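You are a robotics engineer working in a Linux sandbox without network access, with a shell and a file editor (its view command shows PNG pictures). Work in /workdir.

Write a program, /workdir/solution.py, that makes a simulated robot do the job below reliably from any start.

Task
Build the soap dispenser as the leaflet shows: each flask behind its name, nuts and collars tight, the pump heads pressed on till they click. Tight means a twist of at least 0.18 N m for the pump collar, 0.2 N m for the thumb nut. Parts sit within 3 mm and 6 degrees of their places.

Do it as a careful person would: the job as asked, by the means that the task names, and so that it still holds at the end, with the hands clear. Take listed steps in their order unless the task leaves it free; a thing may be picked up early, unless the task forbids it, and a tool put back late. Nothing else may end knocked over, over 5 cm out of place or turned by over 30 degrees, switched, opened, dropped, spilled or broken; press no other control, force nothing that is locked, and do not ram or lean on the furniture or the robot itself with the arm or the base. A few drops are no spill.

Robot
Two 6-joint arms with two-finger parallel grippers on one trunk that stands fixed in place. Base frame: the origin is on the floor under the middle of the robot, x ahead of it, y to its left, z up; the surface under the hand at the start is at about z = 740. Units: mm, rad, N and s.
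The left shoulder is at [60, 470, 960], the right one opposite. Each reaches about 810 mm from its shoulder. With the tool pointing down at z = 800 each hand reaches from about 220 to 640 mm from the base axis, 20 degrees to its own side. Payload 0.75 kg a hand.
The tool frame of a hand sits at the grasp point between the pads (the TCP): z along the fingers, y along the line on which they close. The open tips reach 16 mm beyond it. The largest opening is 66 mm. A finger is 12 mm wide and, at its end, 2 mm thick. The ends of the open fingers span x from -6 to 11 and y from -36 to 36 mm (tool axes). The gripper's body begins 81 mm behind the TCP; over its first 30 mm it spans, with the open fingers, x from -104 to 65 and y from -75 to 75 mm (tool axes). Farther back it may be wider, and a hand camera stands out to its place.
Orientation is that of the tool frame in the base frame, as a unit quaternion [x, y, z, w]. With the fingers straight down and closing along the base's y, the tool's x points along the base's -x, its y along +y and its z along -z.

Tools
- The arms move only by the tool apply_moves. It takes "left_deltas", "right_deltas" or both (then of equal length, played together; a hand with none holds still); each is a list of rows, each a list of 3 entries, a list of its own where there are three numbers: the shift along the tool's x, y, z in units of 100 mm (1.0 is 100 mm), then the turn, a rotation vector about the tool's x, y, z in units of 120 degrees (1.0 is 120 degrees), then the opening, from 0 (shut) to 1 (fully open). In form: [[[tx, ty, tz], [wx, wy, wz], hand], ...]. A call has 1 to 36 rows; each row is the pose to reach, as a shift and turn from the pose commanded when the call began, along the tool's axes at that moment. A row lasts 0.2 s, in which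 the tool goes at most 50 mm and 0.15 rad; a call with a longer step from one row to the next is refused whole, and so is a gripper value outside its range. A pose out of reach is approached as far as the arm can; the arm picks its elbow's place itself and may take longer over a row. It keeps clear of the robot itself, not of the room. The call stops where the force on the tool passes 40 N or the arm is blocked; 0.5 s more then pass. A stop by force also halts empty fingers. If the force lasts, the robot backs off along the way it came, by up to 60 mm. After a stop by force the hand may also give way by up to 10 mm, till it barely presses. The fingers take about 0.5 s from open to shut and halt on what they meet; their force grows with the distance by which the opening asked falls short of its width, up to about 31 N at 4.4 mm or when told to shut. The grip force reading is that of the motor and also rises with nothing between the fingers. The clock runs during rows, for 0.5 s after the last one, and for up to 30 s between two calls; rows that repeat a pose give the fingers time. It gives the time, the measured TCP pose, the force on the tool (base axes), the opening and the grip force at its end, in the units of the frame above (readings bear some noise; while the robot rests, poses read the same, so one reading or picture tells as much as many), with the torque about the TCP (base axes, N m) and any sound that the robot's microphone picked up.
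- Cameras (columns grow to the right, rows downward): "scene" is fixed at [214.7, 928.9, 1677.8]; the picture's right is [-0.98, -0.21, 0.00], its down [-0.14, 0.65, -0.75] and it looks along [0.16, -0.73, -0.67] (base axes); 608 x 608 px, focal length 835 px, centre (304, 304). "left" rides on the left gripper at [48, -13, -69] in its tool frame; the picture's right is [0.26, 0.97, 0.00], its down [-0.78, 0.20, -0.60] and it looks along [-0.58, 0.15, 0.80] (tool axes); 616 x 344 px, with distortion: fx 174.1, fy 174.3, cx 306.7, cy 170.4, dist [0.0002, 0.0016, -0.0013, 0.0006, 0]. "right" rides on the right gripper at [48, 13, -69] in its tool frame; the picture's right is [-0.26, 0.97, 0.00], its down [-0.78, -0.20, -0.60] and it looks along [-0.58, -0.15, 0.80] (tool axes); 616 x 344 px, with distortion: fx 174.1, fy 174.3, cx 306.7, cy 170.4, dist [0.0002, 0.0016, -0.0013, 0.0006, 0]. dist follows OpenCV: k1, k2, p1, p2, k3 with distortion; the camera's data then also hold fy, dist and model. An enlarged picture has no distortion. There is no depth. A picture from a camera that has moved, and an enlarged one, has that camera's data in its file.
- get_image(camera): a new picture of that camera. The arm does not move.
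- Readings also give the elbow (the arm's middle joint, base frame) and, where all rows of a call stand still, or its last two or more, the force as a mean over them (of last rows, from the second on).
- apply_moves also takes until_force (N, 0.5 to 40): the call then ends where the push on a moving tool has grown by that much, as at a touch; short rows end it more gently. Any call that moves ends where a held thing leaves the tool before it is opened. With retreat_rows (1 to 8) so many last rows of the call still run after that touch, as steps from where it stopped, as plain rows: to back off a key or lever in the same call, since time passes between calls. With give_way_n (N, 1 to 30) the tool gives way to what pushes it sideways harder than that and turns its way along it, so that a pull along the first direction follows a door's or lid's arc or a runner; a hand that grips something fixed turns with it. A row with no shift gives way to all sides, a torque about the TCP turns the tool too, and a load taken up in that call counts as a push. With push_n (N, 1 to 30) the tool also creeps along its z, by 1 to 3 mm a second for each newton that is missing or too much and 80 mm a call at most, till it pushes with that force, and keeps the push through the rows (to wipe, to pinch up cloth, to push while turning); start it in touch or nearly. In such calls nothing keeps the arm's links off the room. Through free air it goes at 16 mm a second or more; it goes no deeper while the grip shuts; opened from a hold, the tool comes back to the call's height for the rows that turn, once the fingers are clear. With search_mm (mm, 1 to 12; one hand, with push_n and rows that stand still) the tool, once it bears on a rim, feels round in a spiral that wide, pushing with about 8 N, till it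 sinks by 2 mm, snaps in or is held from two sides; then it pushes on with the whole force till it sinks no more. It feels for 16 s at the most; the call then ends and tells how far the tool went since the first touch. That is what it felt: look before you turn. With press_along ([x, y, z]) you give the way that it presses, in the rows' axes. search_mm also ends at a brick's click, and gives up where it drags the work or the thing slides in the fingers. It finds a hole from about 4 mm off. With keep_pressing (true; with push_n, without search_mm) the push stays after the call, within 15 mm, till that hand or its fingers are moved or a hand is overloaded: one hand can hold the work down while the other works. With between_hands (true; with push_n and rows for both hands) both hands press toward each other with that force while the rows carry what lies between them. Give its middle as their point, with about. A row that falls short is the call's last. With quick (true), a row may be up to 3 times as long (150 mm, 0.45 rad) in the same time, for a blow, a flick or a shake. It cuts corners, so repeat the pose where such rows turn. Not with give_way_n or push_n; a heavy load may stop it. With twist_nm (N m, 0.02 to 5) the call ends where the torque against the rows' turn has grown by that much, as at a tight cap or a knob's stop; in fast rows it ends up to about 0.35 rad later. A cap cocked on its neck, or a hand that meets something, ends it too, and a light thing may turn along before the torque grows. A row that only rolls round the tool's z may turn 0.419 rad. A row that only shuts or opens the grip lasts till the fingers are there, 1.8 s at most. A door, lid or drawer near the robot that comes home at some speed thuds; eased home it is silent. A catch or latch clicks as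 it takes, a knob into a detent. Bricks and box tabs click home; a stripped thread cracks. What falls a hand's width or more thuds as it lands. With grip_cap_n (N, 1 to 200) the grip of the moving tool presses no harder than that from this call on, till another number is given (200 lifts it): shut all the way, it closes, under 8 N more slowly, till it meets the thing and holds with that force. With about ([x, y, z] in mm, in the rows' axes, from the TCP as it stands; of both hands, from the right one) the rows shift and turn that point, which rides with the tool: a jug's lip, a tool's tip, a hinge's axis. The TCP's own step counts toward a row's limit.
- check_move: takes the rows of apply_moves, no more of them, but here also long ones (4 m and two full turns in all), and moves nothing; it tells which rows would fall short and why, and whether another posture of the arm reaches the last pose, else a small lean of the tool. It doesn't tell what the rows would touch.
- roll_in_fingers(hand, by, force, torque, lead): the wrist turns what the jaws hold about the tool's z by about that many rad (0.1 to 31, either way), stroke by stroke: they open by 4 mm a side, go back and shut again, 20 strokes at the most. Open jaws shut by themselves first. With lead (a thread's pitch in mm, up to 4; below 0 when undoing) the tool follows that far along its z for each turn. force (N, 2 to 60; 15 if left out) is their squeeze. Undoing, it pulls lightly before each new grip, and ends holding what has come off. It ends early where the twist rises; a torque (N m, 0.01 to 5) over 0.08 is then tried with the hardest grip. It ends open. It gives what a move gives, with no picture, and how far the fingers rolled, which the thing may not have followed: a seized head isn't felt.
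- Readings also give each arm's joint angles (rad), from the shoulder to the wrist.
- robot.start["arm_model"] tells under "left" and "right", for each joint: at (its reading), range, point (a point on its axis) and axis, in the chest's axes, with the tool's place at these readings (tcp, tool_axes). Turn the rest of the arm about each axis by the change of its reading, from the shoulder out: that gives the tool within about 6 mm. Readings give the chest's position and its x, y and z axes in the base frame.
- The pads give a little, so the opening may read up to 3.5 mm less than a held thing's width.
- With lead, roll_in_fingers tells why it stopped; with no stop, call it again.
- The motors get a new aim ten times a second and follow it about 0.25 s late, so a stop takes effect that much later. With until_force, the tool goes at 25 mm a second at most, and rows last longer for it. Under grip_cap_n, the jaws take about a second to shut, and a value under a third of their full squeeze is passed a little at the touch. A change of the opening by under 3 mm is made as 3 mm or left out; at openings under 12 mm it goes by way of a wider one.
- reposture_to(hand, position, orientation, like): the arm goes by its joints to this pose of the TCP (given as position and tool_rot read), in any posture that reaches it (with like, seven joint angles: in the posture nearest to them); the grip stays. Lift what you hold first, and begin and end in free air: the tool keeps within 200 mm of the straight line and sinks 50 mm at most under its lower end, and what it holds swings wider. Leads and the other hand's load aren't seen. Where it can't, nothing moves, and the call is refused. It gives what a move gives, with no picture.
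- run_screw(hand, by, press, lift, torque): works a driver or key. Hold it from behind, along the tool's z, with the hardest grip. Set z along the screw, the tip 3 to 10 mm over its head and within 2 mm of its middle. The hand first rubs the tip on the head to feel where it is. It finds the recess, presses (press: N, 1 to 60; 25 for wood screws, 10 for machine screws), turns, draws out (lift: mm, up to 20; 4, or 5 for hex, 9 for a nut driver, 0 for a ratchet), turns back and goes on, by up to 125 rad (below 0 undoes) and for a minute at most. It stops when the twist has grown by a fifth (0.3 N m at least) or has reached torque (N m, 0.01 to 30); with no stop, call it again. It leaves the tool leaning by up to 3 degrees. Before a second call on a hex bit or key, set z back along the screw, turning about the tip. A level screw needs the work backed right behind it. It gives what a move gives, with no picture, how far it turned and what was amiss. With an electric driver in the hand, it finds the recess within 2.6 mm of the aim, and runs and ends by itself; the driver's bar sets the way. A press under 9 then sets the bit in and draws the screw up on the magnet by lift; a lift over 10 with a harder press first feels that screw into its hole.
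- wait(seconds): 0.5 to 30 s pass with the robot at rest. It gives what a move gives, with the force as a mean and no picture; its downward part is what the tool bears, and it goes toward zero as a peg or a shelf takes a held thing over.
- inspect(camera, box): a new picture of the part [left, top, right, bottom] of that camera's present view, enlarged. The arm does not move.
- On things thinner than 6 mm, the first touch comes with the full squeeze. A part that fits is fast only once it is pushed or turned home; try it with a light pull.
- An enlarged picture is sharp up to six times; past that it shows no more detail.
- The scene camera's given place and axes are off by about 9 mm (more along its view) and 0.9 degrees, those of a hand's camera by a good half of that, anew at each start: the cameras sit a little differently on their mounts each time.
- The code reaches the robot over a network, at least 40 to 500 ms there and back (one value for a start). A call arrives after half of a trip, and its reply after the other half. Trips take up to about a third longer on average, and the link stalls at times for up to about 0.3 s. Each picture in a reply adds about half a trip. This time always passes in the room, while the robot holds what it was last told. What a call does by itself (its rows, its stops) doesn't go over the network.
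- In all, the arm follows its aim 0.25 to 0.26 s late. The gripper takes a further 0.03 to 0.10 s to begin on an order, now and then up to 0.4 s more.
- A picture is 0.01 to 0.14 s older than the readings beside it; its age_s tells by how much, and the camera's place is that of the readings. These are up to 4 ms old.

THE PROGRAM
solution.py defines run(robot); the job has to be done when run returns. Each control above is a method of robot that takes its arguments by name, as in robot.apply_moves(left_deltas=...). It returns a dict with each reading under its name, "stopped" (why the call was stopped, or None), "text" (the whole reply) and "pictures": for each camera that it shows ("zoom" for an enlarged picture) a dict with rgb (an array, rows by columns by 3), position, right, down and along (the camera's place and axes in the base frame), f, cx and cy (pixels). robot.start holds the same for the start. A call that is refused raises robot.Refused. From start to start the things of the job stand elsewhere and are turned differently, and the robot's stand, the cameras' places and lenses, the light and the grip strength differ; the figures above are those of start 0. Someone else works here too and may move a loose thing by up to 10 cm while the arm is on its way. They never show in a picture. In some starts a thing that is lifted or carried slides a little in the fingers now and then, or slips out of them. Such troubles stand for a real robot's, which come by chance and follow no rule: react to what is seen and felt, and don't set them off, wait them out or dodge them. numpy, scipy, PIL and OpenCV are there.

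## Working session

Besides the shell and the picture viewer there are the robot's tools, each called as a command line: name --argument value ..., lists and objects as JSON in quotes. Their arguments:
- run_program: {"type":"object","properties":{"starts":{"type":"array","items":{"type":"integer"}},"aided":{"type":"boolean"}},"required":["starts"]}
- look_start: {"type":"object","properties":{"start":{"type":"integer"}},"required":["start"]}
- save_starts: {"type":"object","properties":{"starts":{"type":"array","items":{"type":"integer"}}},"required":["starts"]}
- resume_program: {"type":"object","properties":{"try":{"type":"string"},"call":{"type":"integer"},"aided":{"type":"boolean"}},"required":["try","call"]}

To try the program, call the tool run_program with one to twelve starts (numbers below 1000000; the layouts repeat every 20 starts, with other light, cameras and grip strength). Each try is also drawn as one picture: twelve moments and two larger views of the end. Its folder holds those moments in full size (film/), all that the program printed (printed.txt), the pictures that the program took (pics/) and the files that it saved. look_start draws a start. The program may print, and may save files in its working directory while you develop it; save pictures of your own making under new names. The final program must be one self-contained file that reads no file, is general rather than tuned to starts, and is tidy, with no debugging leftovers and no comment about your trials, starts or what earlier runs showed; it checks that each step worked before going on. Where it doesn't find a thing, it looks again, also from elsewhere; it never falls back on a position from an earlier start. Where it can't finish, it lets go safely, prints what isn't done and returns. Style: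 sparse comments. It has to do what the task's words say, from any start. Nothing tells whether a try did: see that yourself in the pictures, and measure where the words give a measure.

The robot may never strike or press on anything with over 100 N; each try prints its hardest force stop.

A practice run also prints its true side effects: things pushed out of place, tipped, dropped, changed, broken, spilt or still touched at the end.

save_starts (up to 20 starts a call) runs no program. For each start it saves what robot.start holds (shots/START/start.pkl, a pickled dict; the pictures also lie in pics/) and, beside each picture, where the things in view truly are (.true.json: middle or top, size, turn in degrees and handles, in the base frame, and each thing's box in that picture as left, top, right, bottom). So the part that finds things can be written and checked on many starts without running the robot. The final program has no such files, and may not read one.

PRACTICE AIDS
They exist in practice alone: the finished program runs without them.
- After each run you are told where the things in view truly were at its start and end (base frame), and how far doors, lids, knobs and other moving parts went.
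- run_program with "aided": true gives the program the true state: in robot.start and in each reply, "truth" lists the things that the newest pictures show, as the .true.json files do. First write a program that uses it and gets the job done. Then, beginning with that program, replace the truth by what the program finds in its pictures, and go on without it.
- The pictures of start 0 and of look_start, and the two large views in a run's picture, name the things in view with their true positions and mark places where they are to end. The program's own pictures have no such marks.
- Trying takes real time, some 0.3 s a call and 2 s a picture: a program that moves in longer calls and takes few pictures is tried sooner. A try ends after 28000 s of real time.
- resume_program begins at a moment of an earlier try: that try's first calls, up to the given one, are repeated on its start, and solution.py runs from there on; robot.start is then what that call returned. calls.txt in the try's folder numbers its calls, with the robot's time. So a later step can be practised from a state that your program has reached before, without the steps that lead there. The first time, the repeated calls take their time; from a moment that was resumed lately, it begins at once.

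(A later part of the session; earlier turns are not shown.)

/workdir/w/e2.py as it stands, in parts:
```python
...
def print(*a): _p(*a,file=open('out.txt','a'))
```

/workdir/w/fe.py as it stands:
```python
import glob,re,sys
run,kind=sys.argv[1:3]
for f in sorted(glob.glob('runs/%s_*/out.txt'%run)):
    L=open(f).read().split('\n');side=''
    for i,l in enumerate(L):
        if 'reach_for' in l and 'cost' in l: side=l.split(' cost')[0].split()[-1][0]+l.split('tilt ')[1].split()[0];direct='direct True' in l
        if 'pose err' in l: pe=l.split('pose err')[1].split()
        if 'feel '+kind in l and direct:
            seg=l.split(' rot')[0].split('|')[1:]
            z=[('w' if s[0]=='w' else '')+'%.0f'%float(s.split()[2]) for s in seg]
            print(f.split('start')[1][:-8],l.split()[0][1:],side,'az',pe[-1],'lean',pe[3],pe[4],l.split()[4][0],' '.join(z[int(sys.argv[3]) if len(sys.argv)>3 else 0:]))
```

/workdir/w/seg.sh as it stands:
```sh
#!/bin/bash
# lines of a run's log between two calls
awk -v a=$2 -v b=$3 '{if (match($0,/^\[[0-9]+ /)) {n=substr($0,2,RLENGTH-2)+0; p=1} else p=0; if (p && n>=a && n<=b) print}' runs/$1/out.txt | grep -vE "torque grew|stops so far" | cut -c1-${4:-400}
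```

```bash
cd /workdir && w/seg.sh 018_start46 1095 1520 250 | grep -vE "reach_for ->|survey" | sed -E 's/ [0-9]+s\]//; s/-0\.0/0/g; s/0\.0/0/g' | head -110
```

```text
[1096 screw -> True collar
[1098   sight right True 0.86/396 0.5 0.1 0.5 | -0.1 0.2 0
[1098   match collar 0.94/213 -0.8 1.8 -0.3 0.1 0 0 @ -0.8 -61.9 866.9
[1098 sits -> True collar -0.8 1.8 0 0 0 0
[1098 CHECKPOINT screw_collars 1098
[1098 put head -0.9 0.2 898.6 ========
[1101   sight right True 0.74/375 -0.9 0.2 -1.4 | 0.2 0.4 -1.1
[1101 reach_for head right cost 2.6 direct True tilt 44 az 1 at -120.6 -242.7 752.0
[1104   sight right True 0.82/416 -0.1 1.1 0.3 | -0.3 0 0.7
[1104   match head 0.91/255 4.1 -0.5 0.2 -0.1 0 -2.7 @ -120.6 -242.7 752.0
[1107   sight right True 0.86/284 1.0 -1.0 0.9 | 0.1 -0.2 -0.4
[1107   match head 0.87/239 0.3 -0.1 -0.3 0 -0.1 2.3 @ -116.5 -243.2 752.2
[1113 take -> None width 23.5
[1116   sight right True 0.74/183 -0.5 -0.7 -0.2 | 0.1 0.1 -0.5
[1116   match head 0.91/213 -0.9 -0.1 -0.1 -0.3 -0.5 -1.5 @ -1.1 0 943.8
[1119   sight right True 0.73/227 0.3 -0.9 -0.6 | -0.1 0.1 -0.2
[1119   match head 0.94/221 0 0 0 -0.1 0 -0.1 @ 0.3 2.6 931.9
[1120   pose err 1.3 0.8 28.9 0.4 0 0.2 az -1
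[1138   feel head False |1.6 0.7 22.2|1.3 -0.2 17.0|1.4 -0.9 14.4|1.4 -1.1 13.8|-0.6 0.1 11.9|-0.1 0.6 10.7|0.6 0.9 9.6|1.3 1.9 9.3|0.7 0.7 9.6|w1.3 1.4 9.6|w-0.5 -0.7 9.5|w0.9 1.4 9.8|w-1.6 -0.1 9.7|w1.5 1.2 9.5|w-2.8 0.8 9.4|w-0.8 4.0 9.6|w-
[1141   sight right True 0.72/184 0 -0.1 0 | 0 0 0
[1141   match head 0.91/212 0 0 0 0 -0.1 -0.1 @ 0.4 2.3 944.6
[1144   sight right True 0.73/232 0.2 -0.2 -0.2 | 0 0 0
[1144   match head 0.93/217 0 0 0 -0.1 0 0 @ 1.0 2.5 929.2
[1145   pose err 1.6 1.0 27.1 0.2 0.2 -0.1 az -2
[1154   feel head False |1.9 0.5 20.1|1.9 -0.1 16.0|0.8 0.4 13.9|0.5 -0.8 9.4|0.5 -0.8 9.4|0.4 -0.3 9.4|w-1.1 2.8 9.3|w-3.5 1.1 9.3|-3.8 1.7 9.5 rot 0.2 -0.5 -0.3
[1157   sight right True 0.76/219 0.4 -0.2 0.3 | 0 -0.1 0
[1157   match head 0.94/217 0 0 0 0 0 0 @ -0.9 1.6 937.1
[1160   sight right True 0.74/235 -0.1 0.2 -0.3 | 0 0 0
[1160   match head 0.92/214 0 0 0 0 0 0 @ -0.2 3.0 929.4
[1161   pose err 0.5 1.5 29.6 0.4 0 0 az -2
[1177   feel head False |0.6 2.2 24.2|0.1 1.1 14.4|-0.1 0.3 11.0|0.1 0.6 10.4|1.1 0.2 9.4|1.1 0 9.4|1.2 0 9.4|w0.4 -0.2 10.3|w-0.3 -3.4 11.0|w2.1 -0.2 9.4|w-1.8 -2.5 10.9|w3.5 -0.6 9.4|w-3.6 -1.0 10.8|w4.0 -0.9 9.3|w-8.0 1.4 11.0|-1.8 0.5 
[1182   sight right True 0.75/242 0.5 -0.6 0.1 | 0 -0.1 0
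[1182   match head 0.31/92 -3.3 -1.1 -0.6 0 0 -6.9 @ -0.9 0.2 898.6
[1182   match head 0.33/91 0.1 -2.5 -0.9 1.0 0.6 -3.0 @ -2.1 1.8 910.3
[1185   sight right True 0.65/625 -4.4 2.5 1.1 | 0.2 0.4 0.6
[1185   match head 0.39/110 -0.2 4.3 1.0 0 0 11.4 @ -0.9 0.2 898.6
[1185   match head 0.42/128 3.9 -3.6 1.2 2.9 2.4 12.7 @ -2.1 1.8 910.3
[1185 sits -> False head lost
[1188   sight right True 0.77/420 0.8 0.6 0.8 | 0.3 -0.2 -0.5
[1189   match head 0.26/43 3.1 1.9 0.5 0 0 7.7 @ -100 -124.0 752.0
[1190   match head 0.59/10 -5.4 2.4 -0.7 0 0 -4.2 @ 76.0 -64.0 752.0
[1191   match head 0.50/10 -2.1 -1.0 -0.5 0 0 3.3 @ 84.0 -56.0 740
[1192   match head 0.19/24 2.5 -5.9 0.6 0 0 -4.4 @ 4.0 -308.0 752.0
[1192 reach_for head right cost 2.8 direct False tilt 30 az -169 at -120.8 -305.4 752.0
[1195   sight right True 0.81/94 0.2 -1.7 -1.2 | -0.1 -0.1 0.6
[1195   match head 0.87/235 2.2 0.2 1.1 0 0.1 1.7 @ -120.8 -305.4 752.0
[1198   sight right True 0.86/83 0.5 -0.8 -0.3 | -0.2 -0.1 -0.1
[1198   match head 0.91/236 0.2 -0.5 -0.2 0 0.2 -0.3 @ -118.6 -305.2 753.1
[1203 take -> None width 23.4
[1206   sight right True 0.92/100 0.1 0.7 -0.7 | 0.1 -0.1 -0.2
[1206   match head 0.80/178 0.6 -0.1 -0.6 -0.2 -0.5 0.7 @ -135.9 -125.9 798.0
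[1209   sight right True 0.83/86 0.2 0.3 0.1 | 0.1 0 0
[1209   match head 0.85/189 0 0 0 0 0 0.2 @ -134.9 -125.9 785.0
[1209   pose err 5.1 4.1 33.0 0.8 -0.9 -0.2 az -170
[1217   feel head True |2.0 0.7 21.0|1.5 0.6 11.8|1.0 0 7.1|0.2 0.5 3.8|0 0.3 2.8|-0.1 0.2 0.4|-0.1 0.4 0.4|0 0.4 0.4 rot 1.1 -0.6 -0.1
[1222   sight right True 0.85/86 -0.2 0 0.3 | 0 0.1 0
[1222   match head 0.88/234 2.0 3.3 0.1 0 0.1 -0.1 @ -140 -130 752.0
[1225   sight right True 0.85/515 -1.8 -0.4 0.2 | -0.2 0.1 0.2
[1225   match head 0.92/255 1.7 2.0 0 0 0 -2.4 @ -140 -130 752.0
[1225 sits -> True head 1.7 2.0 0 0 0 -2.4
[1225 reach_for head left cost 0.2 direct True tilt 37 az -32 at -138.3 -128.0 752.0
[1229   sight left True 0.78/642 0.8 -0.1 -0.7 | 0.1 -0.1 -0.6
[1229   match head 0.86/243 0.4 1.4 0 0 0 2.6 @ -138.3 -128.0 752.0
[1232   sight left True 0.76/468 1.4 -0.6 0.6 | -0.1 -0.1 0.3
[1232   match head 0.90/253 1.5 -0.9 0.2 0 0 -0.6 @ -137.9 -126.6 752.0
[1238 take -> None width 23.4
[1241   sight left True 0.68/200 -1.5 -3.1 0.4 | 0.1 0 -0.9
[1241   match head 0.97/238 -0.1 0.2 0.5 0.9 -0.1 0.8 @ 4.2 -1.8 937.6
[1244   sight left False 0.58/204 0 0 0 | 0 0 0
[1244   match head 0.94/232 0 0 0 0 0.1 0.1 @ 4.3 0 926.1
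[1244   pose err 5.2 -0.1 27.5 0.3 -0.2 0 az -29
[1255   feel head False |1.3 -0.2 18.1|0.6 -0.3 16.1|0.5 -0.8 15.3|0.2 -0.4 13.2|-0.5 0.3 10.6|-0.1 -0.3 10.6|0.2 -0.5 10.7|w-1.8 -1.6 11.2|w-3.1 -2.1 10.4|w-3.7 -2.7 14.0|-3.9 -3.1 14.0 rot -0.1 -0.5 0
[1258   sight left True 0.70/197 1.1 0.1 0.6 | 0 -0.2 -0.1
[1258   match head 0.96/237 0 0 0 -0.1 -0.1 0 @ 3.3 -1.3 941.3
[1261   sight left True 0.70/206 -0.2 0.2 -0.8 | 0.1 0.1 0
[1261   match head 0.95/233 0 0 0 0 -0.1 0 @ 4.0 -1.6 937.1
[1261   pose err 5.0 -1.8 38.5 -0.2 -0.9 0.3 az -29
[1276   feel head False |2.1 0.3 22.2|1.2 1.0 16.9|0.8 1.6 14.5|0.6 1.3 14.5|0.2 -0.3 14.7|0.6 -1.0 15.3|-0.9 -0.1 10.8|-0.7 -0.5 10.5|-0.2 -0.7 10.3|w0.7 -2.2 10.4|w0.7 -2.7 10.3|w-0.6 -3.6 10.3|w-0.5 -3.6 10.3|w-0.8 -5.4 10.4|-0.2 -5.8 10.3 
[1279   sight left True 0.67/205 0 -0.1 -0.1 | 0 0 0
[1279   match head 0.96/237 0 0 0 0 -0.1 0 @ 2.4 -2.1 938.4
[1282   sight left False 0.61/211 0 0 0 | 0 0 0
[1282   match head 0.96/236 0 0 0 -0.1 0 0 @ 3.0 -2.5 932.0
[1282   pose err 3.9 -2.6 33.4 0.1 -0.6 0.1 az -29
[1294   feel head False |1.4 -0.4 19.9|0.9 0.2 15.6|0.6 0.4 14.0|0.5 0.8 12.5|0.9 0.3 12.7|0.8 1.0 10.2|1.5 0.4 10.2|2.1 0.1 10.2|w-1.1 -0.5 10.2|w-1.3 -1.0 10|w-2.7 -2.4 12.0|-2.9 -3.0 12.1 rot -0.4 -1.0 0.4
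[1296    TEXT heard: thud
[1299   sight left True 0.67/272 0.8 -0.5 -0.5 | 0 0.1 -0.1
[1299   match head 0.33/90 0.2 0.5 0 0 0 -12.4 @ -0.9 0.2 898.6
[1299   match head 0.43/93 4.0 -4.1 6.4 1.6 5.0 -7.4 @ -0.4 -4.7 914.0
[1302   sight left False 0.68/556 0 0 0 | 0 0 0
[1302   match head 0.30/83 0 1.2 -0.5 0 0 -11.8 @ -0.9 0.2 898.6
[1302   match head 0.26/75 4.4 1.6 2.2 -3.0 0.9 -10.1 @ -0.4 -4.7 914.0
[1302 sits -> False head lost
[1306   sight right True 0.77/433 0.6 0.4 1.0 | 0.3 -0.1 -0.6
[1307   match head 0.60/9 -4.0 2.9 -0.3 0 0 -5.6 @ 88.0 -56.0 740
[1308   match head 0.57/13 -1.0 1.1 -0.1 0 0 -1.8 @ 72.0 -64.0 752.0
[1309   match head 0.26/43 3.0 1.7 0.4 0 0 8.1 @ -100 -124.0 752.0
[1310   match head 0.53/10 -3.7 0.1 -0.6 0 0 -0.3 @ 92.0 -52.0 740
[1310 reach_for head right cost 3.2 direct False tilt 20 az -177 at -103.2 -177.8 752.0
[1313   sight right True 0.79/177 -0.6 -1.3 -1.8 | -0.2 0 0.6
[1313   match head 0.83/228 -0.8 0.4 0.2 0 0.1 -1.8 @ -103.2 -177.8 752.0
[1316   sight right True 0.71/178 2.3 -0.5 -0.9 | 0 -0.3 -0.3
[1316   match head 0.85/243 3.2 -0.1 0.1 -0.1 0.1 -0.7 @ -104.0 -177.4 752.2
[1321 take -> None width 23.5
[1324   sight right True 0.66/170 0 -0.8 0.8 | 0 0 0.3
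[1324   match head 0.86/217 -0.1 0 0.2 -0.5 -0.1 0.1 @ -134.6 -128.4 799.1
[1327   sight right True 0.75/203 -0.1 -0.1 0.6 | 0 0 0.3
[1327   match head 0.81/203 0 0 0.1 -0.1 0.1 -0.1 @ -134.9 -127.8 784.9
[1329   pose err 3.3 3.2 29.8 1.0 -0.7 0.2 az 160
[1336   feel head True |2.0 1.5 18.4|1.6 0.7 10.5|0.5 -0.2 6.0|0 -0.8 3.0|-0.4 -0.8 1.0|-0.4 -0.8 0.9|-0.4 -0.7 0.9 rot 0.6 -0.5 -0.3
[1341   sight right True 0.85/221 1.2 -1.0 0 | -0.1 -0.2 0.4
```

```bash
cd /workdir && cat w/mont.py; ls runs/018_start46/o11[0-9][0-9]* | head -20; ls runs/018_start46/pics 2>/dev/null | wc -l; ls runs/017_start0/pics 2>/dev/null | wc -l; ls shots/3/pics; python3 w/mont.py 2 1 /tmp/m.png runs/018_start46/o1119*head.jpg runs/018_start46/o1244*head.jpg runs/018_start43/o075[0-9]*collar.jpg runs/018_start50/o0221*yoke.jpg runs/018_start48/o0632*insert.jpg
```

```text
import sys,cv2,numpy as np
def mont(files,cols,scale=1.0,out='w/m.png',labels=None):
    ims=[cv2.imread(f) if isinstance(f,str) else f for f in files]
    ims=[cv2.resize(i,None,fx=scale,fy=scale,interpolation=cv2.INTER_AREA if scale<1 else cv2.INTER_CUBIC) for i in ims]
    h=max(i.shape[0] for i in ims); w=max(i.shape[1] for i in ims)
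    rows=(len(ims)+cols-1)//cols
    M=np.zeros((rows*h,cols*w,3),np.uint8)
    for k,i in enumerate(ims):
        r,c=divmod(k,cols); M[r*h:r*h+i.shape[0],c*w:c*w+i.shape[1]]=i
        t=labels[k] if labels else (files[k].split('/')[-1] if isinstance(files[k],str) else str(k))
        cv2.putText(M,t,(c*w+3,r*h+14),0,0.45,(0,255,255),1)
    cv2.imwrite(out,M)
if __name__=='__main__':
    mont(sys.argv[4:],int(sys.argv[1]),float(sys.argv[2]),sys.argv[3])
runs/018_start46/o1104_3_head.jpg
runs/018_start46/o1107_4_head.jpg
runs/018_start46/o1116_5_head.jpg
runs/018_start46/o1119_6_head.jpg
runs/018_start46/o1141_7_head.jpg
runs/018_start46/o1144_8_head.jpg
runs/018_start46/o1157_9_head.jpg
runs/018_start46/o1160_0_head.jpg
runs/018_start46/o1182_1_head.jpg
runs/018_start46/o1182_2_head.jpg
runs/018_start46/o1185_3_head.jpg
runs/018_start46/o1185_4_head.jpg
runs/018_start46/o1189_5_head.jpg
runs/018_start46/o1190_6_head.jpg
runs/018_start46/o1191_7_head.jpg
runs/018_start46/o1192_8_head.jpg
runs/018_start46/o1195_9_head.jpg
runs/018_start46/o1198_0_head.jpg
0
0
000_left.json
000_left.png
000_left.true.json
000_right.json
000_right.png
000_right.true.json
000_scene.json
000_scene.png
000_scene.true.json
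```

View /tmp/m.png

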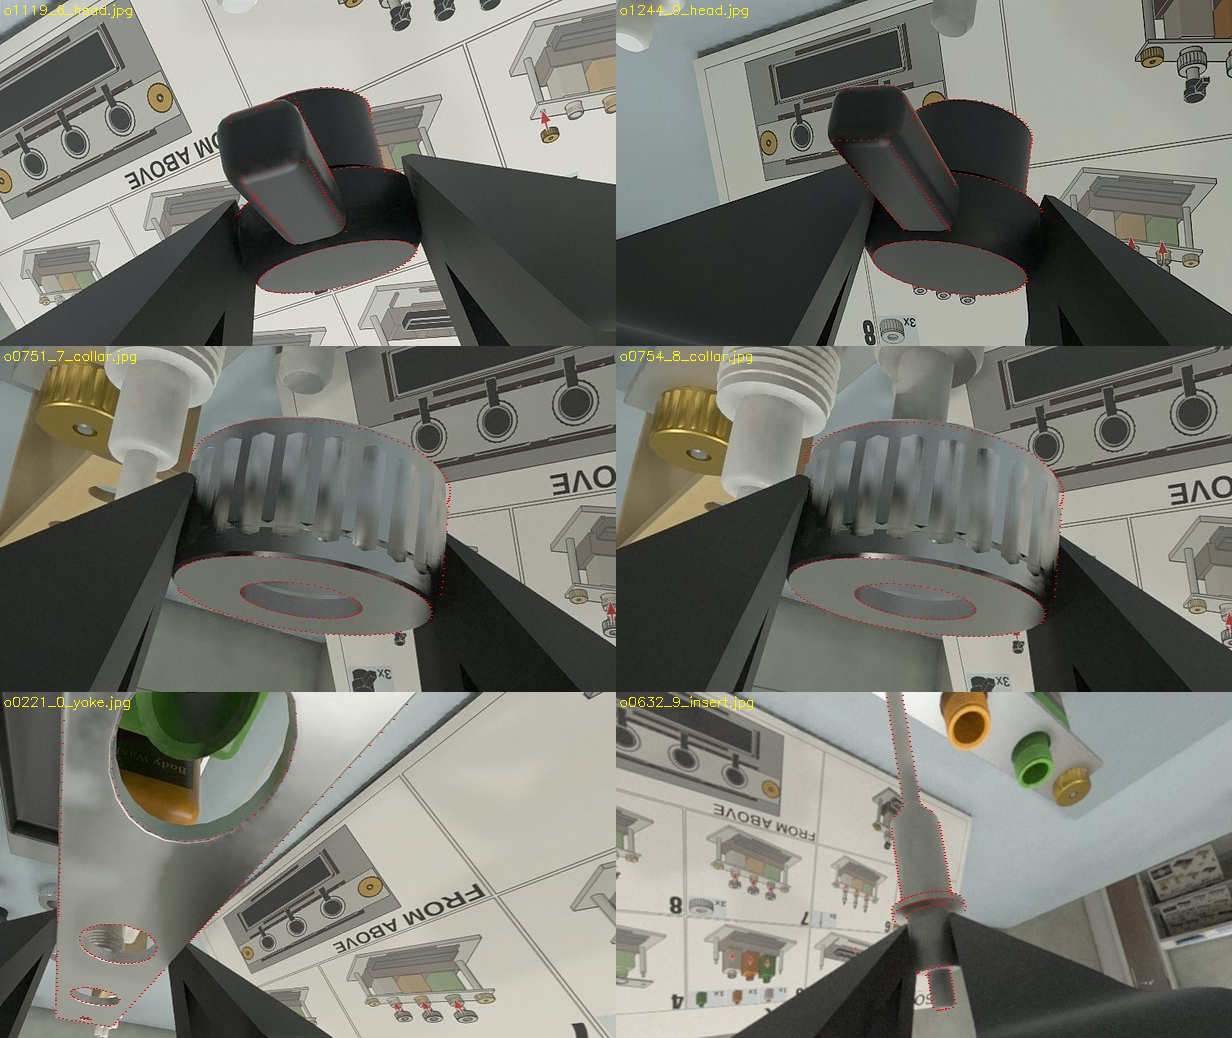

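```bash
cd /workdir && Z='s/ [0-9]+s\]//; s/-0\.0/0/g; s/0\.0/0/g'; w/seg.sh 018_start47 35 75 150 | sed -E "$Z"; grep -A16 "^#47 " runs/018_start47/calls.log | grep -E "left_pos|left_grip|stopped|heard"; grep -A16 "^#46 " runs/018_start47/calls.log | grep -E "left_pos|left_grip"; echo; w/seg.sh 018_start41 250 280 130 | grep -v "head\|collar"| sed -E "$Z"; w/seg.sh 018_start41 537 552 170 | sed -E "$Z"; echo; grep -h "stroke 0.28" runs/018_*/out.txt | awk '{print $5,$6,$17,$18,$19}' | tr '\n' ';'
```

```text
[35   match lotion flask 0.88/359 -0.6 -1.7 2.1 0 -0.1 -7.1 @ -60 292.0 752.0
[35 reach_for tray left cost 0.2 direct True tilt 10 az 66 at -221.9 233.3 752.0
[38   sight left False 0.73/61 0 0 0 | 0 0 0
[38   match tray 0.87/220 0 2.0 2.4 0.2 0 0.1 @ -221.9 233.3 752.0
[41   sight left False 0.89/34 0 0 0 | 0 0 0
[41   match tray 0.81/194 0.2 -0.6 -0.8 0.3 -0.1 -0.1 @ -221.9 235.2 754.4
[45 reach_for -> None 0.3 -0.2 0.9
[46 take -> None width 1.9
[47    TEXT stopped in row 4 (left hand): the held thing left the tool; the commanded pose is now the measured one
[47 Trying again: the left arm was stopped: clock: 52.1
[47 back_off 
[50 survey left (-130, 240, 760)
[53   sight left True 0.83/603 0.1 0 0.2 | 0 0 0
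[54   match tray 0.82/202 4.7 0.9 -0.4 0.1 0.2 -4.3 @ -228.0 224.0 752.0
[54 reach_for tray left cost 0.2 direct True tilt 10 az 67 at -223.3 224.9 752.0
[57   sight left True 0.89/142 0.5 -0.7 -1.1 | -0.2 -0.1 -0.2
[57   match tray 0.87/219 0.1 1.7 1.3 0 0.1 -0.6 @ -223.3 224.9 752.0
[60   sight left True 0.79/81 0.1 -0.3 0.2 | -0.1 -0.1 -0.2
[60   match tray 0.77/182 0.7 0.3 -0.5 0.2 -0.1 0 @ -223.2 226.6 753.3
[64 reach_for -> None 0 0.4 0.5
[65 take -> None width 1.9
[68   sight left True 0.94/775 0 -0.4 -0.7 | 0.2 0.1 0.4
[68   match tray 0.75/105 1.3 0.3 1.3 0 5.2 0 @ -58.3 -1.9 799.4
[71   sight left True 0.85/660 -0.1 -0.2 0.9 | 0 -0.1 0
[71   match tray 0.73/104 0.1 0.3 2.2 0 -1.4 0 @ -58.6 0 779.4
[71   pose err 0.8 -0.6 14.2 -0.8 0.1 0 az -90
left_position: [341.7, 233.7, 889.5]
left_grip_width: 0.0
left_position: [343.7, 235.5, 777.0]
left_grip_width: 1.9

[251   sight right True 0.79/473 1.4 0.6 -1.0 | 0.2 -0.2 -0.2
[252   match nut 0.86/154 -0.4 0.7 -1.1 0 0 0 @ -205.0 -270 752.0
[253   match nut 0.90/165 0.9 0 -1.1 0 0 0 @ -226.0 -195.0 752.0
[259 reach_for nut left cost 0.2 direct True tilt 30 az -80 at -225.1 -195.0 752.0
[263   sight left True 0.90/500 0.4 0.5 -0.3 | 0.1 -0.1 -0.1
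[263   match nut 0.17/34 -3.0 4.9 -0.7 0 0 0 @ -225.1 -195.0 752.0
[263 Trying again: the nut is not where it was
[263 back_off 
[265 survey right (-130, -240, 760)
[269   sight right True 0.81/480 0.4 0.3 0.2 | 0.1 -0.1 0
[270   match nut 0.92/174 -1.2 -1.0 -1.1 0 0 0 @ -199.0 -141.0 752.0
[270 reach_for nut left cost 0.2 direct True tilt 30 az -130 at -200.2 -142.0 752.0
[274   sight left True 0.97/115 -0.6 -0.4 1.1 | -0.1 0.2 0.1
[274   match nut 0.93/191 -1.7 -1.3 0.9 0 0 0 @ -200.2 -142.0 752.0
[277   sight left True 0.91/96 0.2 0.5 -0.2 | 0.1 0 0
[277   match nut 0.91/187 0.8 0 0.4 0 0.1 0 @ -201.8 -143.3 752.9
[537   stroke 0.15 True 90 tips 6.4 -109.2 864.5 F -12.8 -18.3 3.0 T [0.12, 04, 0.16] 24.8
[539   match nut 0.95/185 0.3 0 0.2 -0.1 0 0 @ 1.6 -108.9 859.2
[541   stroke 0.15 False 79 tips 7.0 -108.3 863.6 F 4.3 8.2 2.8 T [-0.15, 08, -0.44] 23.9
[544   match nut 0.91/182 0 0.3 0.1 -0.1 0 0 @ 1.9 -108.9 859.4
[546    TEXT stopped in row 15 (right hand): the held thing left the tool; the commanded pose is now the measured one
[546   stroke 0.28 False 39 tips 5.3 -107.5 875.5 F -6.0 -3.8 0 T [04, 07, 09] 0
[549 screw -> True nut
[551   sight right True 0.71/680 -2.2 -0.6 0.1 | 0 0.1 -0.2
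[551   match nut 0.83/171 0.1 1.3 -0.1 0 0 0 @ -0.3 -110.6 859.1
[551   match nut 0.83/157 -2.3 -0.6 -0.4 -0.1 0.2 0 @ 2.0 -108.7 859.4
[551 sits -> True nut 0.1 1.3 0 0 0 0
[551 CHECKPOINT screw_nuts 551
[551 put insert 0.4 59.6 778.4 ========
[551 survey right (-20, -245, 790)

False 32 0.14, -0.15] 24.0;False 2 -0.02, -0.13] 24.0;False 19 0.11, -0.08] 30.8;False 11 0.13, -0.05] 30.8;False 9 -0.27, -0.12] 30.8;False 15 -0.12, -0.09] 24.2;False 39 -0.07, -0.09] 0.0;False 15 0.06, -0.09] 30.7;False 7 -0.2, -0.14] 30.7;False 14 0.07, -0.02] 30.7;False 5 -0.04, -0.05] 24.1;False 30 0.08, -0.04] 24.1;False 6 -0.14, -0.1] 30.8;False 25 -0.12, -0.01] 30.8;False 20 -0.1, -0.1] 30.8;False 2 -0.05, -0.09] 24.4;False 19 -0.02, -0.09] 23.9;False 6 -0.05, -0.09] 30.9;False 27 0.05, -0.1] 30.7;False 4 -0.07, -0.07] 30.7;False 18 -0.1, -0.09] 23.8;True 46 0.04, 0.17] 23.8;False 2 -0.09, -0.19] 24.8;False 9 0.0, -0.1] 30.8;False 6 -0.05, -0.05] 30.8;False 12 -0.2, -0.06] 30.8;False 8 -0.09, -0.17] 23.8;False 29 0.02, -0.24] 24.1;False 32 0.04, -0.16] 24.1;False 19 -0.19, -0.09] 30.7;False 3 0.0, -0.18] 30.7;False 31 -0.09, -0.06] 24.1;False 42 -0.11, -0.18] 24.0;False 10 0.0, -0.02] 30.7;False 16 -0.03, -0.13] 30.8;False 18 -0.17, -0.04] 30.7;True 46 -0.14, 0.35] 24.7;True 46 -0.07, 0.34] 25.1;True 46 -0.06, 0.36] 24.7;False 2 -0.11, 0.0] 24.3;False 11 -0.03, -0.19] 23.9;False 2 -0.01, -0.1] 31.2;False 2 0.01, -0.04] 31.2;False 4 -0.14, -0.09] 31.2;False 25 0.2, -0.23] 24.2;False 8 -0.15, -0.17] 24.2;False 19 -0.13, -0.23] 24.2;False 25 -0.06, -0.08] 24.2;False 38 0.14, -0.06] 24.2;False 2 -0.15, -0.16] 24.2;False 8 -0.16, -0.11] 30.7;False 4 -0.11, -0.12] 30.7;False 22 0.0, -0.04] 30.7;False 23 0.0, -0.2] 24.2;False 2 -0.05, -0.34] 25.0;False 15 -0.03, -0.05] 30.8;False 6 -0.13, -0.12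] 30.8;False 3 -0.08, -0.15] 31.2;True 46 -0.09, 0.02] 24.0;False 16 -0.05, -0.07] 24.2;False 1 -0.01, -0.18] 24.2;False 16 0.02, -0.08] 30.8;False 13 -0.11, -0.12] 30.8;False 9 -0.16, -0.08] 30.8;
```

```bash
cd /workdir && cat > w/bias.py <<'EOF'
import glob,sys,numpy as np
np.set_printoptions(precision=1,suppress=True,linewidth=220)
run=sys.argv[1];R={};big=[]
for f in sorted(glob.glob('runs/%s_*/out.txt'%run)):
    L=open(f).read().split('\n');held=False
    for i,l in enumerate(L):
        if 'reach_for' in l and 'cost' in l: direct='direct True' in l
        if 'take ->' in l: held=True
        if 'feel ' in l or 'Trying' in l: held=' False ' in l
        if 'sits' in l: held=False
        if held and ' match ' in l:
            v=[float(x) for x in l.split('@')[0].split()[-6:]]
            if max(map(abs,v[:3]))>2.2 or max(map(abs,v[3:]))>4: big.append(f.split('start')[1][:-8]+l.split('@')[0])
        if 'pose err' in l: az=np.radians(float(l.split()[-1]))
        if ' feel ' in l and direct and ' True ' in l:
            e=[float(x) for x in l.split(' rot')[0].split('|')[-1].lstrip('w').split()]
            R.setdefault(l.split()[3],[]).append((e[0]*np.cos(az)+e[1]*np.sin(az),-e[0]*np.sin(az)+e[1]*np.cos(az),e[2]))
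for k,v in R.items(): v=np.array(v);print(k,len(v),'depth,lateral,z mean',v.mean(0),'sd',v.std(0))
print('\n'.join(big))
EOF
python3 w/bias.py 018; python3 w/fe.py 018 nut 2 | grep -E " F |w"; python3 w/fe.py 018 insert 4 | grep -E " F |w| N ";python3 w/fe.py 018 flask 2 | grep -E " F |w"; python3 w/fe.py 018 tray 0
```

```text
tray 12 depth,lateral,z mean [-0.4 -0.6 -2.4] sd [1.1 0.6 1.2]
flask 36 depth,lateral,z mean [ 2.5 -0.1 -0.3] sd [0.8 0.6 0.4]
yoke 11 depth,lateral,z mean [0.8 0.3 2.2] sd [0.4 0.6 0.9]
nut 24 depth,lateral,z mean [ 0.4 -0.1 -0.1] sd [0.6 0.3 0.6]
insert 32 depth,lateral,z mean [ 1.6 -0.  -0.3] sd [0.7 0.8 1.3]
collar 32 depth,lateral,z mean [ 1.2 -0.3  0.1] sd [0.7 0.5 0.8]
head 29 depth,lateral,z mean [ 1.4 -0.2  0.1] sd [0.6 0.8 1. ]
40[52 64s]   match tray 0.82/116 1.1 0.2 2.8 0.0 3.2 -0.1 
41[720 998s]   match insert 0.91/211 -2.3 -0.0 3.4 -0.1 -0.3 0.1 
42[51 52s]   match tray 0.94/131 1.1 -0.0 2.1 -0.1 4.9 -0.0 
42[175 167s]   match lotion flask 0.83/358 -0.6 -0.0 -2.4 -0.3 -0.0 -0.6 
43[1416 1837s]   match head 0.33/83 -2.1 -0.9 0.2 0.0 0.0 5.4 
43[1416 1837s]   match head 0.40/123 -0.5 -1.8 2.4 -3.5 -1.5 -14.7 
43[1419 1839s]   match head 0.35/96 -3.0 -1.7 -0.8 -0.0 -0.0 -13.1 
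43[1419 1839s]   match head 0.51/132 0.0 0.6 -2.2 1.4 2.7 -7.8 
44[1195 1619s]   match head 0.83/189 1.1 -0.1 2.7 -0.3 0.9 -0.8 
45[82 87s]   match tray 0.79/113 1.0 -0.1 2.8 0.0 5.5 0.1 
45[85 89s]   match tray 0.73/120 3.6 -0.3 0.8 0.1 -2.4 0.1 
45[245 236s]   match lotion flask 0.66/285 3.1 -0.2 2.3 0.9 0.4 1.3 
45[245 236s]   match lotion flask 0.58/249 1.9 -0.0 3.7 0.9 2.0 0.9 
46[1182 2174s]   match head 0.31/92 -3.3 -1.1 -0.6 -0.0 -0.0 -6.9 
46[1182 2174s]   match head 0.33/91 0.1 -2.5 -0.9 1.0 0.6 -3.0 
46[1185 2178s]   match head 0.39/110 -0.2 4.3 1.0 -0.0 -0.0 11.4 
46[1185 2178s]   match head 0.42/128 3.9 -3.6 1.2 2.9 2.4 12.7 
46[1299 2358s]   match head 0.33/90 0.2 0.5 0.0 -0.0 -0.0 -12.4 
46[1299 2358s]   match head 0.43/93 4.0 -4.1 6.4 1.6 5.0 -7.4 
46[1302 2361s]   match head 0.30/83 -0.0 1.2 -0.5 0.0 0.0 -11.8 
46[1302 2361s]   match head 0.26/75 4.4 1.6 2.2 -3.0 0.9 -10.1 
46[1445 2573s]   match head 0.88/216 -0.5 0.2 0.8 -0.1 -5.8 0.5 
46[1448 2577s]   match head 0.87/214 -0.2 -0.0 0.5 -0.6 -4.4 -0.9 
46[1484 2621s]   match head 0.85/213 0.3 0.2 1.1 -0.3 -9.0 -0.1 
47[68 79s]   match tray 0.75/105 1.3 0.3 1.3 0.0 5.2 -0.0 
49[49 53s]   match tray 0.80/111 -1.1 -0.6 2.9 -0.0 -0.0 -0.1 
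50[131 122s]   match body wash flask 0.79/327 0.6 0.1 0.3 -3.1 -0.3 -4.8 
50[280 281s]   match yoke 0.48/90 -5.5 0.4 0.1 0.0 -0.0 0.2 
50[333 341s]   match yoke 0.85/171 0.8 -0.2 -0.5 0.4 9.5 0.6 
41 435 r37 az 50 lean -0.4 0.7 T 12 11 11 9 9 8 6 6 6 w1 1 1 1
43 290 l30 az -30 lean 0.9 1.5 T 10 9 9 9 w5 5 5 5 5 2 1 -0 -0 -0
43 421 r37 az 40 lean 0.2 0.2 T 12 10 9 7 6 6 6 w1 1 1 1
45 588 r30 az 40 lean -0.0 0.1 T 11 9 6 5 5 5 w5 w5 w5 w5 w4 w-0 -0 -0 -0
46 517 r30 az 60 lean 0.6 -0.8 T 9 10 9 w7 7 6 6 6 6 7 6 w-0 -0 -0 -1
47 497 r37 az 41 lean -0.6 0.6 T 12 10 8 5 5 5 w5 w1 0 0 0
50 427 l30 az -30 lean -0.8 0.6 T 11 10 8 6 6 6 w0 0 0 0
51 318 l37 az -50 lean 1.2 1.6 T 10 10 6 6 7 w7 w7 w7 w7 w7 w7 w7 w3 3 3 3 0 -0 -0
49 701 r52 az 50 lean 0.4 0.3 T 46 45 43 43 31 31 35 w36 w28 31 31 30 24 17 15 8 9 4 4 -1 -1 -1
42 153 l30 az -50 lean -0.1 -0.4 T 40 40 36 37 36 30 30 30 w25 24 22 16 10 5 1 0 0 -0
46 164 l30 az -51 lean -0.2 -0.1 T 38 38 38 w38 w34 34 34 36 37 35 35 35 31 29 29 28 25 19 12 6 3 2 -0 -0 -0
46 218 l37 az -50 lean 0.5 0.1 T 41 40 34 34 35 w41 w34 w39 w32 32 32 33 33 28 23 18 15 11 8 6 4 4 1 0 0 0
47 214 l44 az -21 lean -0.1 0.1 F 38 w47 w38 w48 46
49 198 l37 az -50 lean 0.0 0.4 T 43 43 38 36 33 32 32 32 w30 29 28 26 21 18 11 5 2 -0 -0 -0
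51 213 l52 az -21 lean 0.2 0.4 T 40 40 39 38 38 36 34 34 34 w35 w34 w37 w31 32 33 34 34 33 34 32 32 32 32 32 32 32 w31 w24 23 17 9 3 1 0 0 0
40 64 l10 az -90 lean -2.8 0.2 T 14 9 6 2 -1 -2 -3 -3 -4 -3 -3 -3
41 70 l10 az -90 lean -0.3 0.4 T 15 11 8 7 6 4 3 3 2 0 0 0 0 0 -1 -1 -1 -1
42 63 l10 az -90 lean -4.6 0.1 T 9 8 6 4 2 2 2 -0 -1 -2 -2 -2
43 69 l10 az -90 lean 0.8 0.2 T 14 8 6 2 1 0 -0 -0 -0 -0 -0 -0 -1 -2
44 76 l10 az -90 lean -0.5 -0.2 T 16 10 8 6 4 4 3 w3 w2 w3 w2 w3 w3 w2 w0 0 0 0 0 0 -1 -1 -1
45 103 r10 az 90 lean -1.7 0.2 T 16 18 16 11 7 6 6 3 1 -0 -0 -1 -3 -4 -4 -4 -5 -5
46 68 l10 az -90 lean -2.6 -0.4 T 18 12 8 5 2 0 0 -1 -2 -3 -3 -3 -3 -3 -3 -3
47 96 l10 az -90 lean -0.8 0.1 T 14 12 11 10 8 7 8 7 6 5 3 3 1 1 -0 -1 -2 -3 -3 -3 -4 -4 -4 -4 -4
48 72 l10 az -90 lean -0.0 -0.2 T 15 12 8 7 5 3 2 1 1 1 -1 -1 -2 -2 -2 -2 -3 -2 -2 -2
49 65 l10 az -90 lean -0.4 -0.0 T 14 11 7 3 -0 -2 -3 -2 -3 -3 -3 -2 -2
50 66 l10 az -90 lean 1.2 0.6 T 14 10 8 6 5 0 -1 -2 -2 -2 -2 -2 -2 -2
51 65 l10 az -90 lean 2.0 0.1 T 15 9 8 5 1 -0 -0 -0 -1 -1 -0 -0 -0
```

```bash
cd /workdir && Z='s/ [0-9]+s\]//; s/-0\.0 /0 /g; s/ 0\.0 / 0 /g'; w/seg.sh 018_start47 412 465 170 | sed -E "$Z" | sed -E 's/(match nut [^ ]+ [^ ]+ [^ ]+ [^ ]+).*@/\1 @/'; echo; w/seg.sh 018_start51 409 432 170 | grep stroke | sed -E "$Z"; echo;  w/seg.sh 018_start44 519 540 170 | grep stroke| sed -E "$Z"; python3 - <<'EOF'
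import glob,re
for f in sorted(glob.glob('runs/018_*/out.txt')):
    out=[];tot=0;last=[]
    for l in open(f):
        if ' stroke ' in l:
            w=l.split();tot+=float(w[5]);tz=float(re.search(r', ([-0-9.]+)\]',l).group(1));last.append('%s%s:%s/%.2f'%('S' if w[3]=='0.15' else 'T','' if w[4]=='True' else '!',w[5],tz))
        if 'screw ->' in l: out.append('%s %.2f %s'%(l.split()[-1][0],tot/360,' '.join(last[-3:])));tot=0;last=[]
    print(f[14:16],' | '.join(out))
EOF
```

```text
[412   match nut 0.90/184 0 -0.2 -0.2 @ 1.4 108.9 860.6
[414   stroke 0.15 True 100 tips 1.1 107.0 865.2 F -15.8 4.2 1.7 T [0.05, -0.14, 0.09] 23.9
[416   match nut 0.88/181 0 0.2 -0.3 @ 1.4 108.7 860.4
[418   stroke 0.15 True 100 tips 1.4 107.3 865.3 F -15.4 5.2 1.4 T [0.09, -0.08, 0.16] 23.9
[420   match nut 0.91/187 0.2 0.1 -0.4 @ 1.4 108.9 860.1
[422   stroke 0.15 True 100 tips 1.3 107.3 864.7 F -14.8 5.1 1.4 T [-0.14, -0.12, 0.1] 23.9
[424   match nut 0.92/189 0 0.1 -0.1 @ 1.5 109.0 859.7
[426   stroke 0.15 False 68 tips 1.9 107.1 864.3 F 5.9 -1.6 2.6 T [0.05, 0.2, -0.29] 23.9
[429   match nut 0.91/187 0 0.0 -0.1 @ 1.6 109.1 859.6
[431   stroke 0.28 True 46 tips 1.9 108.4 868.3 F -8.7 2.8 1.1 T [0.01, -0.14, 0.35] 24.7
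[433   match nut 0.92/188 -0.2 -0.3 -0.1 @ 1.6 109.1 859.5
[435   stroke 0.15 False 1 tips 2.1 108.9 869.6 F -5.0 3.8 -2.4 T [-0.16, -0.02, 0.02] 23.9
[438   match nut 0.90/184 0.5 0.6 0 @ 1.4 108.8 859.4
[440   stroke 0.28 True 46 tips 2.4 107.8 867.3 F -7.2 1.6 0.3 T [0.0, -0.07, 0.34] 25.1
[442   match nut 0.95/195 -0.3 -0.7 -0.3 @ 1.9 109.4 859.4
[444   stroke 0.15 False 2 tips 2.6 109.3 868.5 F -4.2 3.7 -3.8 T [-0.07, -0.07, 0.03] 24.3
[447   match nut 0.92/188 0.2 0.9 0.4 @ 1.6 108.7 859.0
[449   stroke 0.28 True 46 tips 2.5 107.7 867.7 F -7.0 2.2 0 T [0.0, -0.06, 0.36] 24.7
[451   match nut 0.94/192 0.1 -0.7 -0.1 @ 1.8 109.6 859.4
[453   stroke 0.15 False 1 tips 1.9 109.4 868.5 F -4.7 3.8 -3.8 T [-0.12, -0.06, 0.02] 24.3
[456   match nut 0.93/191 0.2 0.4 -0.1 @ 1.9 108.9 859.3
[458   stroke 0.28 False 2 tips 3.7 109.1 869.0 F -4.3 4.2 -3.0 T [-0.07, -0.11, 0.0] 24.3
[461 screw -> True nut
[463   sight left True 0.78/491 -2.0 1.0 0.1 | 0.1 0 0.1
[463   match nut 0.85/174 -0.6 0.4 -0.1 @ 1.0 109.8 859.1
[463   match nut 0.88/181 -3.3 0.6 1.3 @ 2.1 109.4 859.2
[463 sits -> True nut -0.6 0.4 0 0.0 0 0.0
[463 put nut 0 -110.1 865.0 ========
[463 survey right (-130, -240, 760)

[411   stroke 0.15 True 100 tips -0.2 108.3 865.4 F -15.8 8.5 2.5 T [-0.22, -0.05, 0.13] 24.0
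[415   stroke 0.15 False 16 tips -1.3 109.1 865.2 F -2.1 3.1 0.7 T [-0.11, -0.08, 0.03] 24.2
[420   stroke 0.28 True 46 tips 0.7 107.5 868.2 F -8.9 6.3 2.6 T [0.04, -0.09, 0.02] 24.0
[424   stroke 0.15 False 16 tips 2.7 107.9 867.9 F -2.3 4.8 -0.4 T [-0.13, -0.08, -0.09] 24.2
[429   stroke 0.28 False 16 tips 2.9 107.7 869.0 F 1.6 0.7 0 T [-0.02, -0.05, -0.07] 24.2

[520   stroke 0.15 True 100 tips -0.5 -110.8 864.5 F -10.9 -11.9 4.7 T [0.28, -0.04, 0.12] 24.1
[524   stroke 0.15 False 24 tips -0.9 -110.5 865.2 F -7.1 -3.5 -4.3 T [-0.03, -0.23, -0.15] 24.1
[529   stroke 0.28 True 46 tips 4.3 -103.7 870.1 F 15.7 11.6 -3.5 T [0.06, 0.04, 0.17] 23.8
[533   stroke 0.15 False 2 tips -0.8 -107.8 870.7 F -10.7 -6.6 -2.7 T [0.09, -0.01, -0.21] 24.5
[538   stroke 0.28 False 2 tips -0.9 -107.5 869.4 F -11.7 -5.0 -2.3 T [-0.01, -0.09, -0.19] 24.8
40 n 6.26 S:120/0.15 S!:62/-0.29 T!:32/-0.15 | n 6.11 S:110/0.12 S!:105/-0.35 T!:2/-0.13 | c 3.09 S:120/0.19 S!:12/-0.24 T!:19/-0.08 | c 3.05 S:120/0.30 S!:6/-0.25 T!:11/-0.05 | c 3.10 S:110/0.38 S!:8/-0.13 T!:9/-0.12
41 n 6.16 S:120/0.17 S!:47/-0.27 T!:15/-0.09 | n 6.13 S:90/0.16 S!:79/-0.44 T!:39/-0.09 | c 3.08 S:90/0.16 S!:13/-0.11 T!:15/-0.09 | c 3.02 S:119/0.32 S!:4/-0.22 T!:7/-0.14 | c 3.08 S:50/0.17 S!:42/-0.17 T!:14/-0.02
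42 n 5.96 S:100/0.09 S!:41/-0.02 T!:5/-0.05 | n 6.19 S:111/0.05 S!:95/-0.43 T!:30/-0.04 | c 3.02 S:30/0.09 S!:30/-0.05 T!:6/-0.10 | c 3.12 S:120/0.18 S!:20/-0.05 T!:25/-0.01 | c 3.12 S:90/0.10 S!:20/-0.10 T!:20/-0.10
43 n 6.09 S:120/0.18 S!:34/-0.28 T!:2/-0.09 | n 6.07 S:91/0.09 S!:89/-0.32 T!:19/-0.09 | c 3.01 S:120/0.20 S!:116/-0.23 T!:6/-0.09 | c 3.12 S:120/0.13 S!:17/-0.15 T!:27/-0.10 | c 3.03 S:70/0.06 S!:36/-0.11 T!:4/-0.07
44 n 6.09 S:119/0.33 S!:15/-0.24 T!:18/-0.09 | n 6.04 T:46/0.17 S!:2/-0.21 T!:2/-0.19 | c 3.04 S:40/0.11 S!:11/-0.12 T!:9/-0.10 | c 3.02 S:120/0.40 S!:3/-0.28 T!:6/-0.05 | c 3.11 S:101/0.14 S!:100/-0.19 T!:12/-0.06
45 n 6.35 S:80/0.07 S!:40/-0.25 T!:8/-0.17 | n 6.16 S:110/0.14 S!:96/-0.43 T!:29/-0.24 | n 0.09 S!:2/-0.23 T!:32/-0.16 | c 3.08 S:69/0.16 S!:46/-0.34 T!:19/-0.09 | c 2.91 S:71/0.16 S!:54/-0.17 T!:3/-0.18
46 n 6.16 S:110/0.14 S!:97/-0.42 T!:31/-0.06 | n 6.16 S:119/0.10 S!:24/-0.21 T!:42/-0.18 | c 3.13 S:70/0.16 S!:66/-0.13 T!:10/-0.02 | c 3.10 S:110/0.16 S!:110/-0.19 T!:16/-0.13 | c 3.11 S:120/0.13 S!:18/-0.05 T!:18/-0.04
47 n 6.15 T:46/0.36 S!:1/0.02 T!:2/0.00 | n 6.75 S:81/0.10 S!:80/-0.08 T!:11/-0.19 | c 2.99 S:30/0.12 S!:21/-0.12 T!:2/-0.10 | c 3.07 S:100/0.15 S!:6/-0.30 T!:2/-0.04 | c 3.08 S:70/0.06 S!:53/-0.22 T!:4/-0.09
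48 n 6.19 S:119/0.16 S!:56/-0.57 T!:25/-0.23 | n 5.82 S:91/0.15 S!:4/-0.36 T!:8/-0.17 | n 0.15 S!:18/-0.43 S!:18/-0.39 T!:19/-0.23 | n 0.12 S!:18/-0.33 T!:25/-0.08
49 n 5.75 S:100/0.11 S!:34/-0.20 T!:38/-0.06 | n 5.89 S:91/0.17 S!:33/-0.32 T!:2/-0.16 | c 3.01 S:40/0.20 S!:35/-0.10 T!:8/-0.11 | c 3.04 S:100/0.14 S!:95/-0.22 T!:4/-0.12 | c 3.15 S:70/0.08 S!:60/-0.19 T!:22/-0.04
50 n 6.11 S:120/0.30 S!:18/-0.36 T!:23/-0.20 | n 5.68 S:101/0.10 S!:26/-0.21 T!:2/-0.34 | c 3.09 S:80/0.13 S!:58/-0.12 T!:15/-0.05 | c 3.02 S:119/0.26 S!:3/-0.27 T!:6/-0.12 | c 3.09 S:90/0.12 S!:28/-0.11 T!:3/-0.15
51 n 5.81 T:46/0.02 S!:16/-0.09 T!:16/-0.07 | n 6.10 S:111/0.06 S!:104/-0.42 T!:1/-0.18 | c 3.08 S:30/0.20 S!:11/-0.27 T!:16/-0.08 | c 3.06 S:110/0.12 S!:101/-0.11 T!:13/-0.12 | c 3.19 S:100/0.11 S!:38/-0.05 T!:9/-0.08
```

```bash
cd /workdir && for s in 40 41 42 43 44 45 46 47 48 49 50 51; do echo -n "$s: "; for a in left right; do grep -h "${a}_grasp_force" runs/018_start$s/calls.log | awk '$2>10{print $2}' | sort -n | awk '{a[NR]=$1} END{printf "%s %s  ", a[int(NR/2)], a[NR]}'; done; grep -c "joints allow" runs/018_start$s/calls.log; done; grep -h "joints allow" runs/018_start46/calls.log | sed -n 100,103p; grep -A14 "^#431 " runs/018_start47/calls.log; sed -n 300,312p runs/018_start46/calls.txt; sed -n 300,312p runs/018_start51/calls.txt; grep -h CHECKPOINT runs/018_start51/out.txt | tr '\n' ' '; ls runs/017_start0 runs/015_start21 | grep -v "^o0" | head -40; ls w
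```

```text
40: 33.0 33.9  33.0 33.7  813
41: 32.0 32.8  32.0 32.9  988
42: 25.0 26.1  25.0 25.8  962
43: 28.0 28.8  28.0 28.8  1078
44: 33.0 34.2  33.0 34.0  913
45: 29.0 29.7  29.0 29.9  910
46: 32.0 32.9  32.0 32.9  1192
47: 33.0 33.7  33.0 34.1  1113
48: 31.0 31.6  31.0 31.7  470
49: 29.0 29.7  29.0 29.7  1031
50: 33.0 34.0  33.0 33.8  957
51: 33.0 33.8  33.0 33.8  958
left joints allow a turn about the tool's z of: [2.793, -3.316]
left joints allow a turn about the tool's z of: [2.793, -3.316]
left joints allow a turn about the tool's z of: [2.793, -3.316]
left joints allow a turn about the tool's z of: [2.793, -3.316]
#431 apply_moves {'left_deltas': 17, 'twist_nm': 0.28}
clock: 552.2
left_position: [567.4, 163.1, 884.5]
left_tool_rot: [0.323, 0.91, -0.123, 0.228]
left_ft_force: [-8.7, 2.8, 1.1]
left_wrist_torque: [0.01, -0.14, 0.35]
left_grip_width: 24.7
left_grasp_force: 32.6
left_joint angles: [0.487, 0.611, 0.0, 1.349, 0.269, 0.703, -0.358]
left_elbow: [255.0, 367.0, 1172.0]
right_position: [330.3, -478.0, 1048.0]
right_tool_rot: [-0.004, 1.0, 0.009, 0.006]
right_ft_force: [1.1, 0.3, 0.4]
right_wrist_torque: [-0.07, -0.08, -0.01]
right_grip_width: 66.1
300 446.8 s apply_moves
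301 448.1 s apply_moves
302 451.4 s apply_moves
303 454.8 s apply_moves
304 458.2 s apply_moves
305 461.5 s apply_moves
306 464.9 s apply_moves
307 468.3 s apply_moves
308 469.4 s apply_moves
309 470.6 s apply_moves
310 471.8 s apply_moves
311 472.9 s apply_moves
312 474.1 s apply_moves
300 286.6 s apply_moves
301 287.4 s apply_moves
302 288.1 s apply_moves
303 288.9 s apply_moves
304 289.8 s apply_moves
305 292.8 s apply_moves
306 295.8 s apply_moves
307 298.7 s apply_moves
308 301.7 s apply_moves
309 304.7 s apply_moves
310 307.6 s apply_moves
311 310.6 s apply_moves
312 313.6 s apply_moves
[28 29s] CHECKPOINT find_stand 28 [70 64s] CHECKPOINT set_tray 70 [218 204s] CHECKPOINT set_flasks 218 [266 251s] CHECKPOINT set_yoke 266 [566 756s] CHECKPOINT screw_nuts 566 [715 879s] CHECKPOINT set_inserts 715 [1161 1465s] CHECKPOINT screw_collars 1161 [1344 1648s] CHECKPOINT press_heads 1344 [1345 1653s] CHECKPOINT clear_hands 1345 runs/015_start21:
calls.log
calls.txt
ck_body.pkl
ck_cal.pkl
ck_lotion.pkl
ck_nuthover.pkl
ck_shampoo.pkl
ck_tray.pkl
ck_yoke.pkl
film.png
out.txt
printed.txt
solution.py

runs/017_start0:
calls.log
calls.txt
ck_tight.pkl
film.png
out.txt
printed.txt
solution.py
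G.json
GF.json
ba.pkl
ba.py
baf.py
baset.py
bias.py
build.py
dev.py
dv.py
e1.py
e2.py
e3.py
e4.py
e5.py
ev.sh
fe.py
kin0.pkl
kin0.py
kin1.py
kin2.py
kin3.py
lib.py
loc0.pkl
loc0.py
m.png
m1.png
m10.png
m2.png
m5.png
mock.py
mont.py
mot0.py
mot1.py
mount.pkl
old
pshapes.py
seg.sh
t1.py
t10.py
t11.py
t12.py
t13.py
t14.py
t15.py
t2.py
t3.py
t4.py
t5.py
t6.py
t7.py
t8.py
t9.py
```

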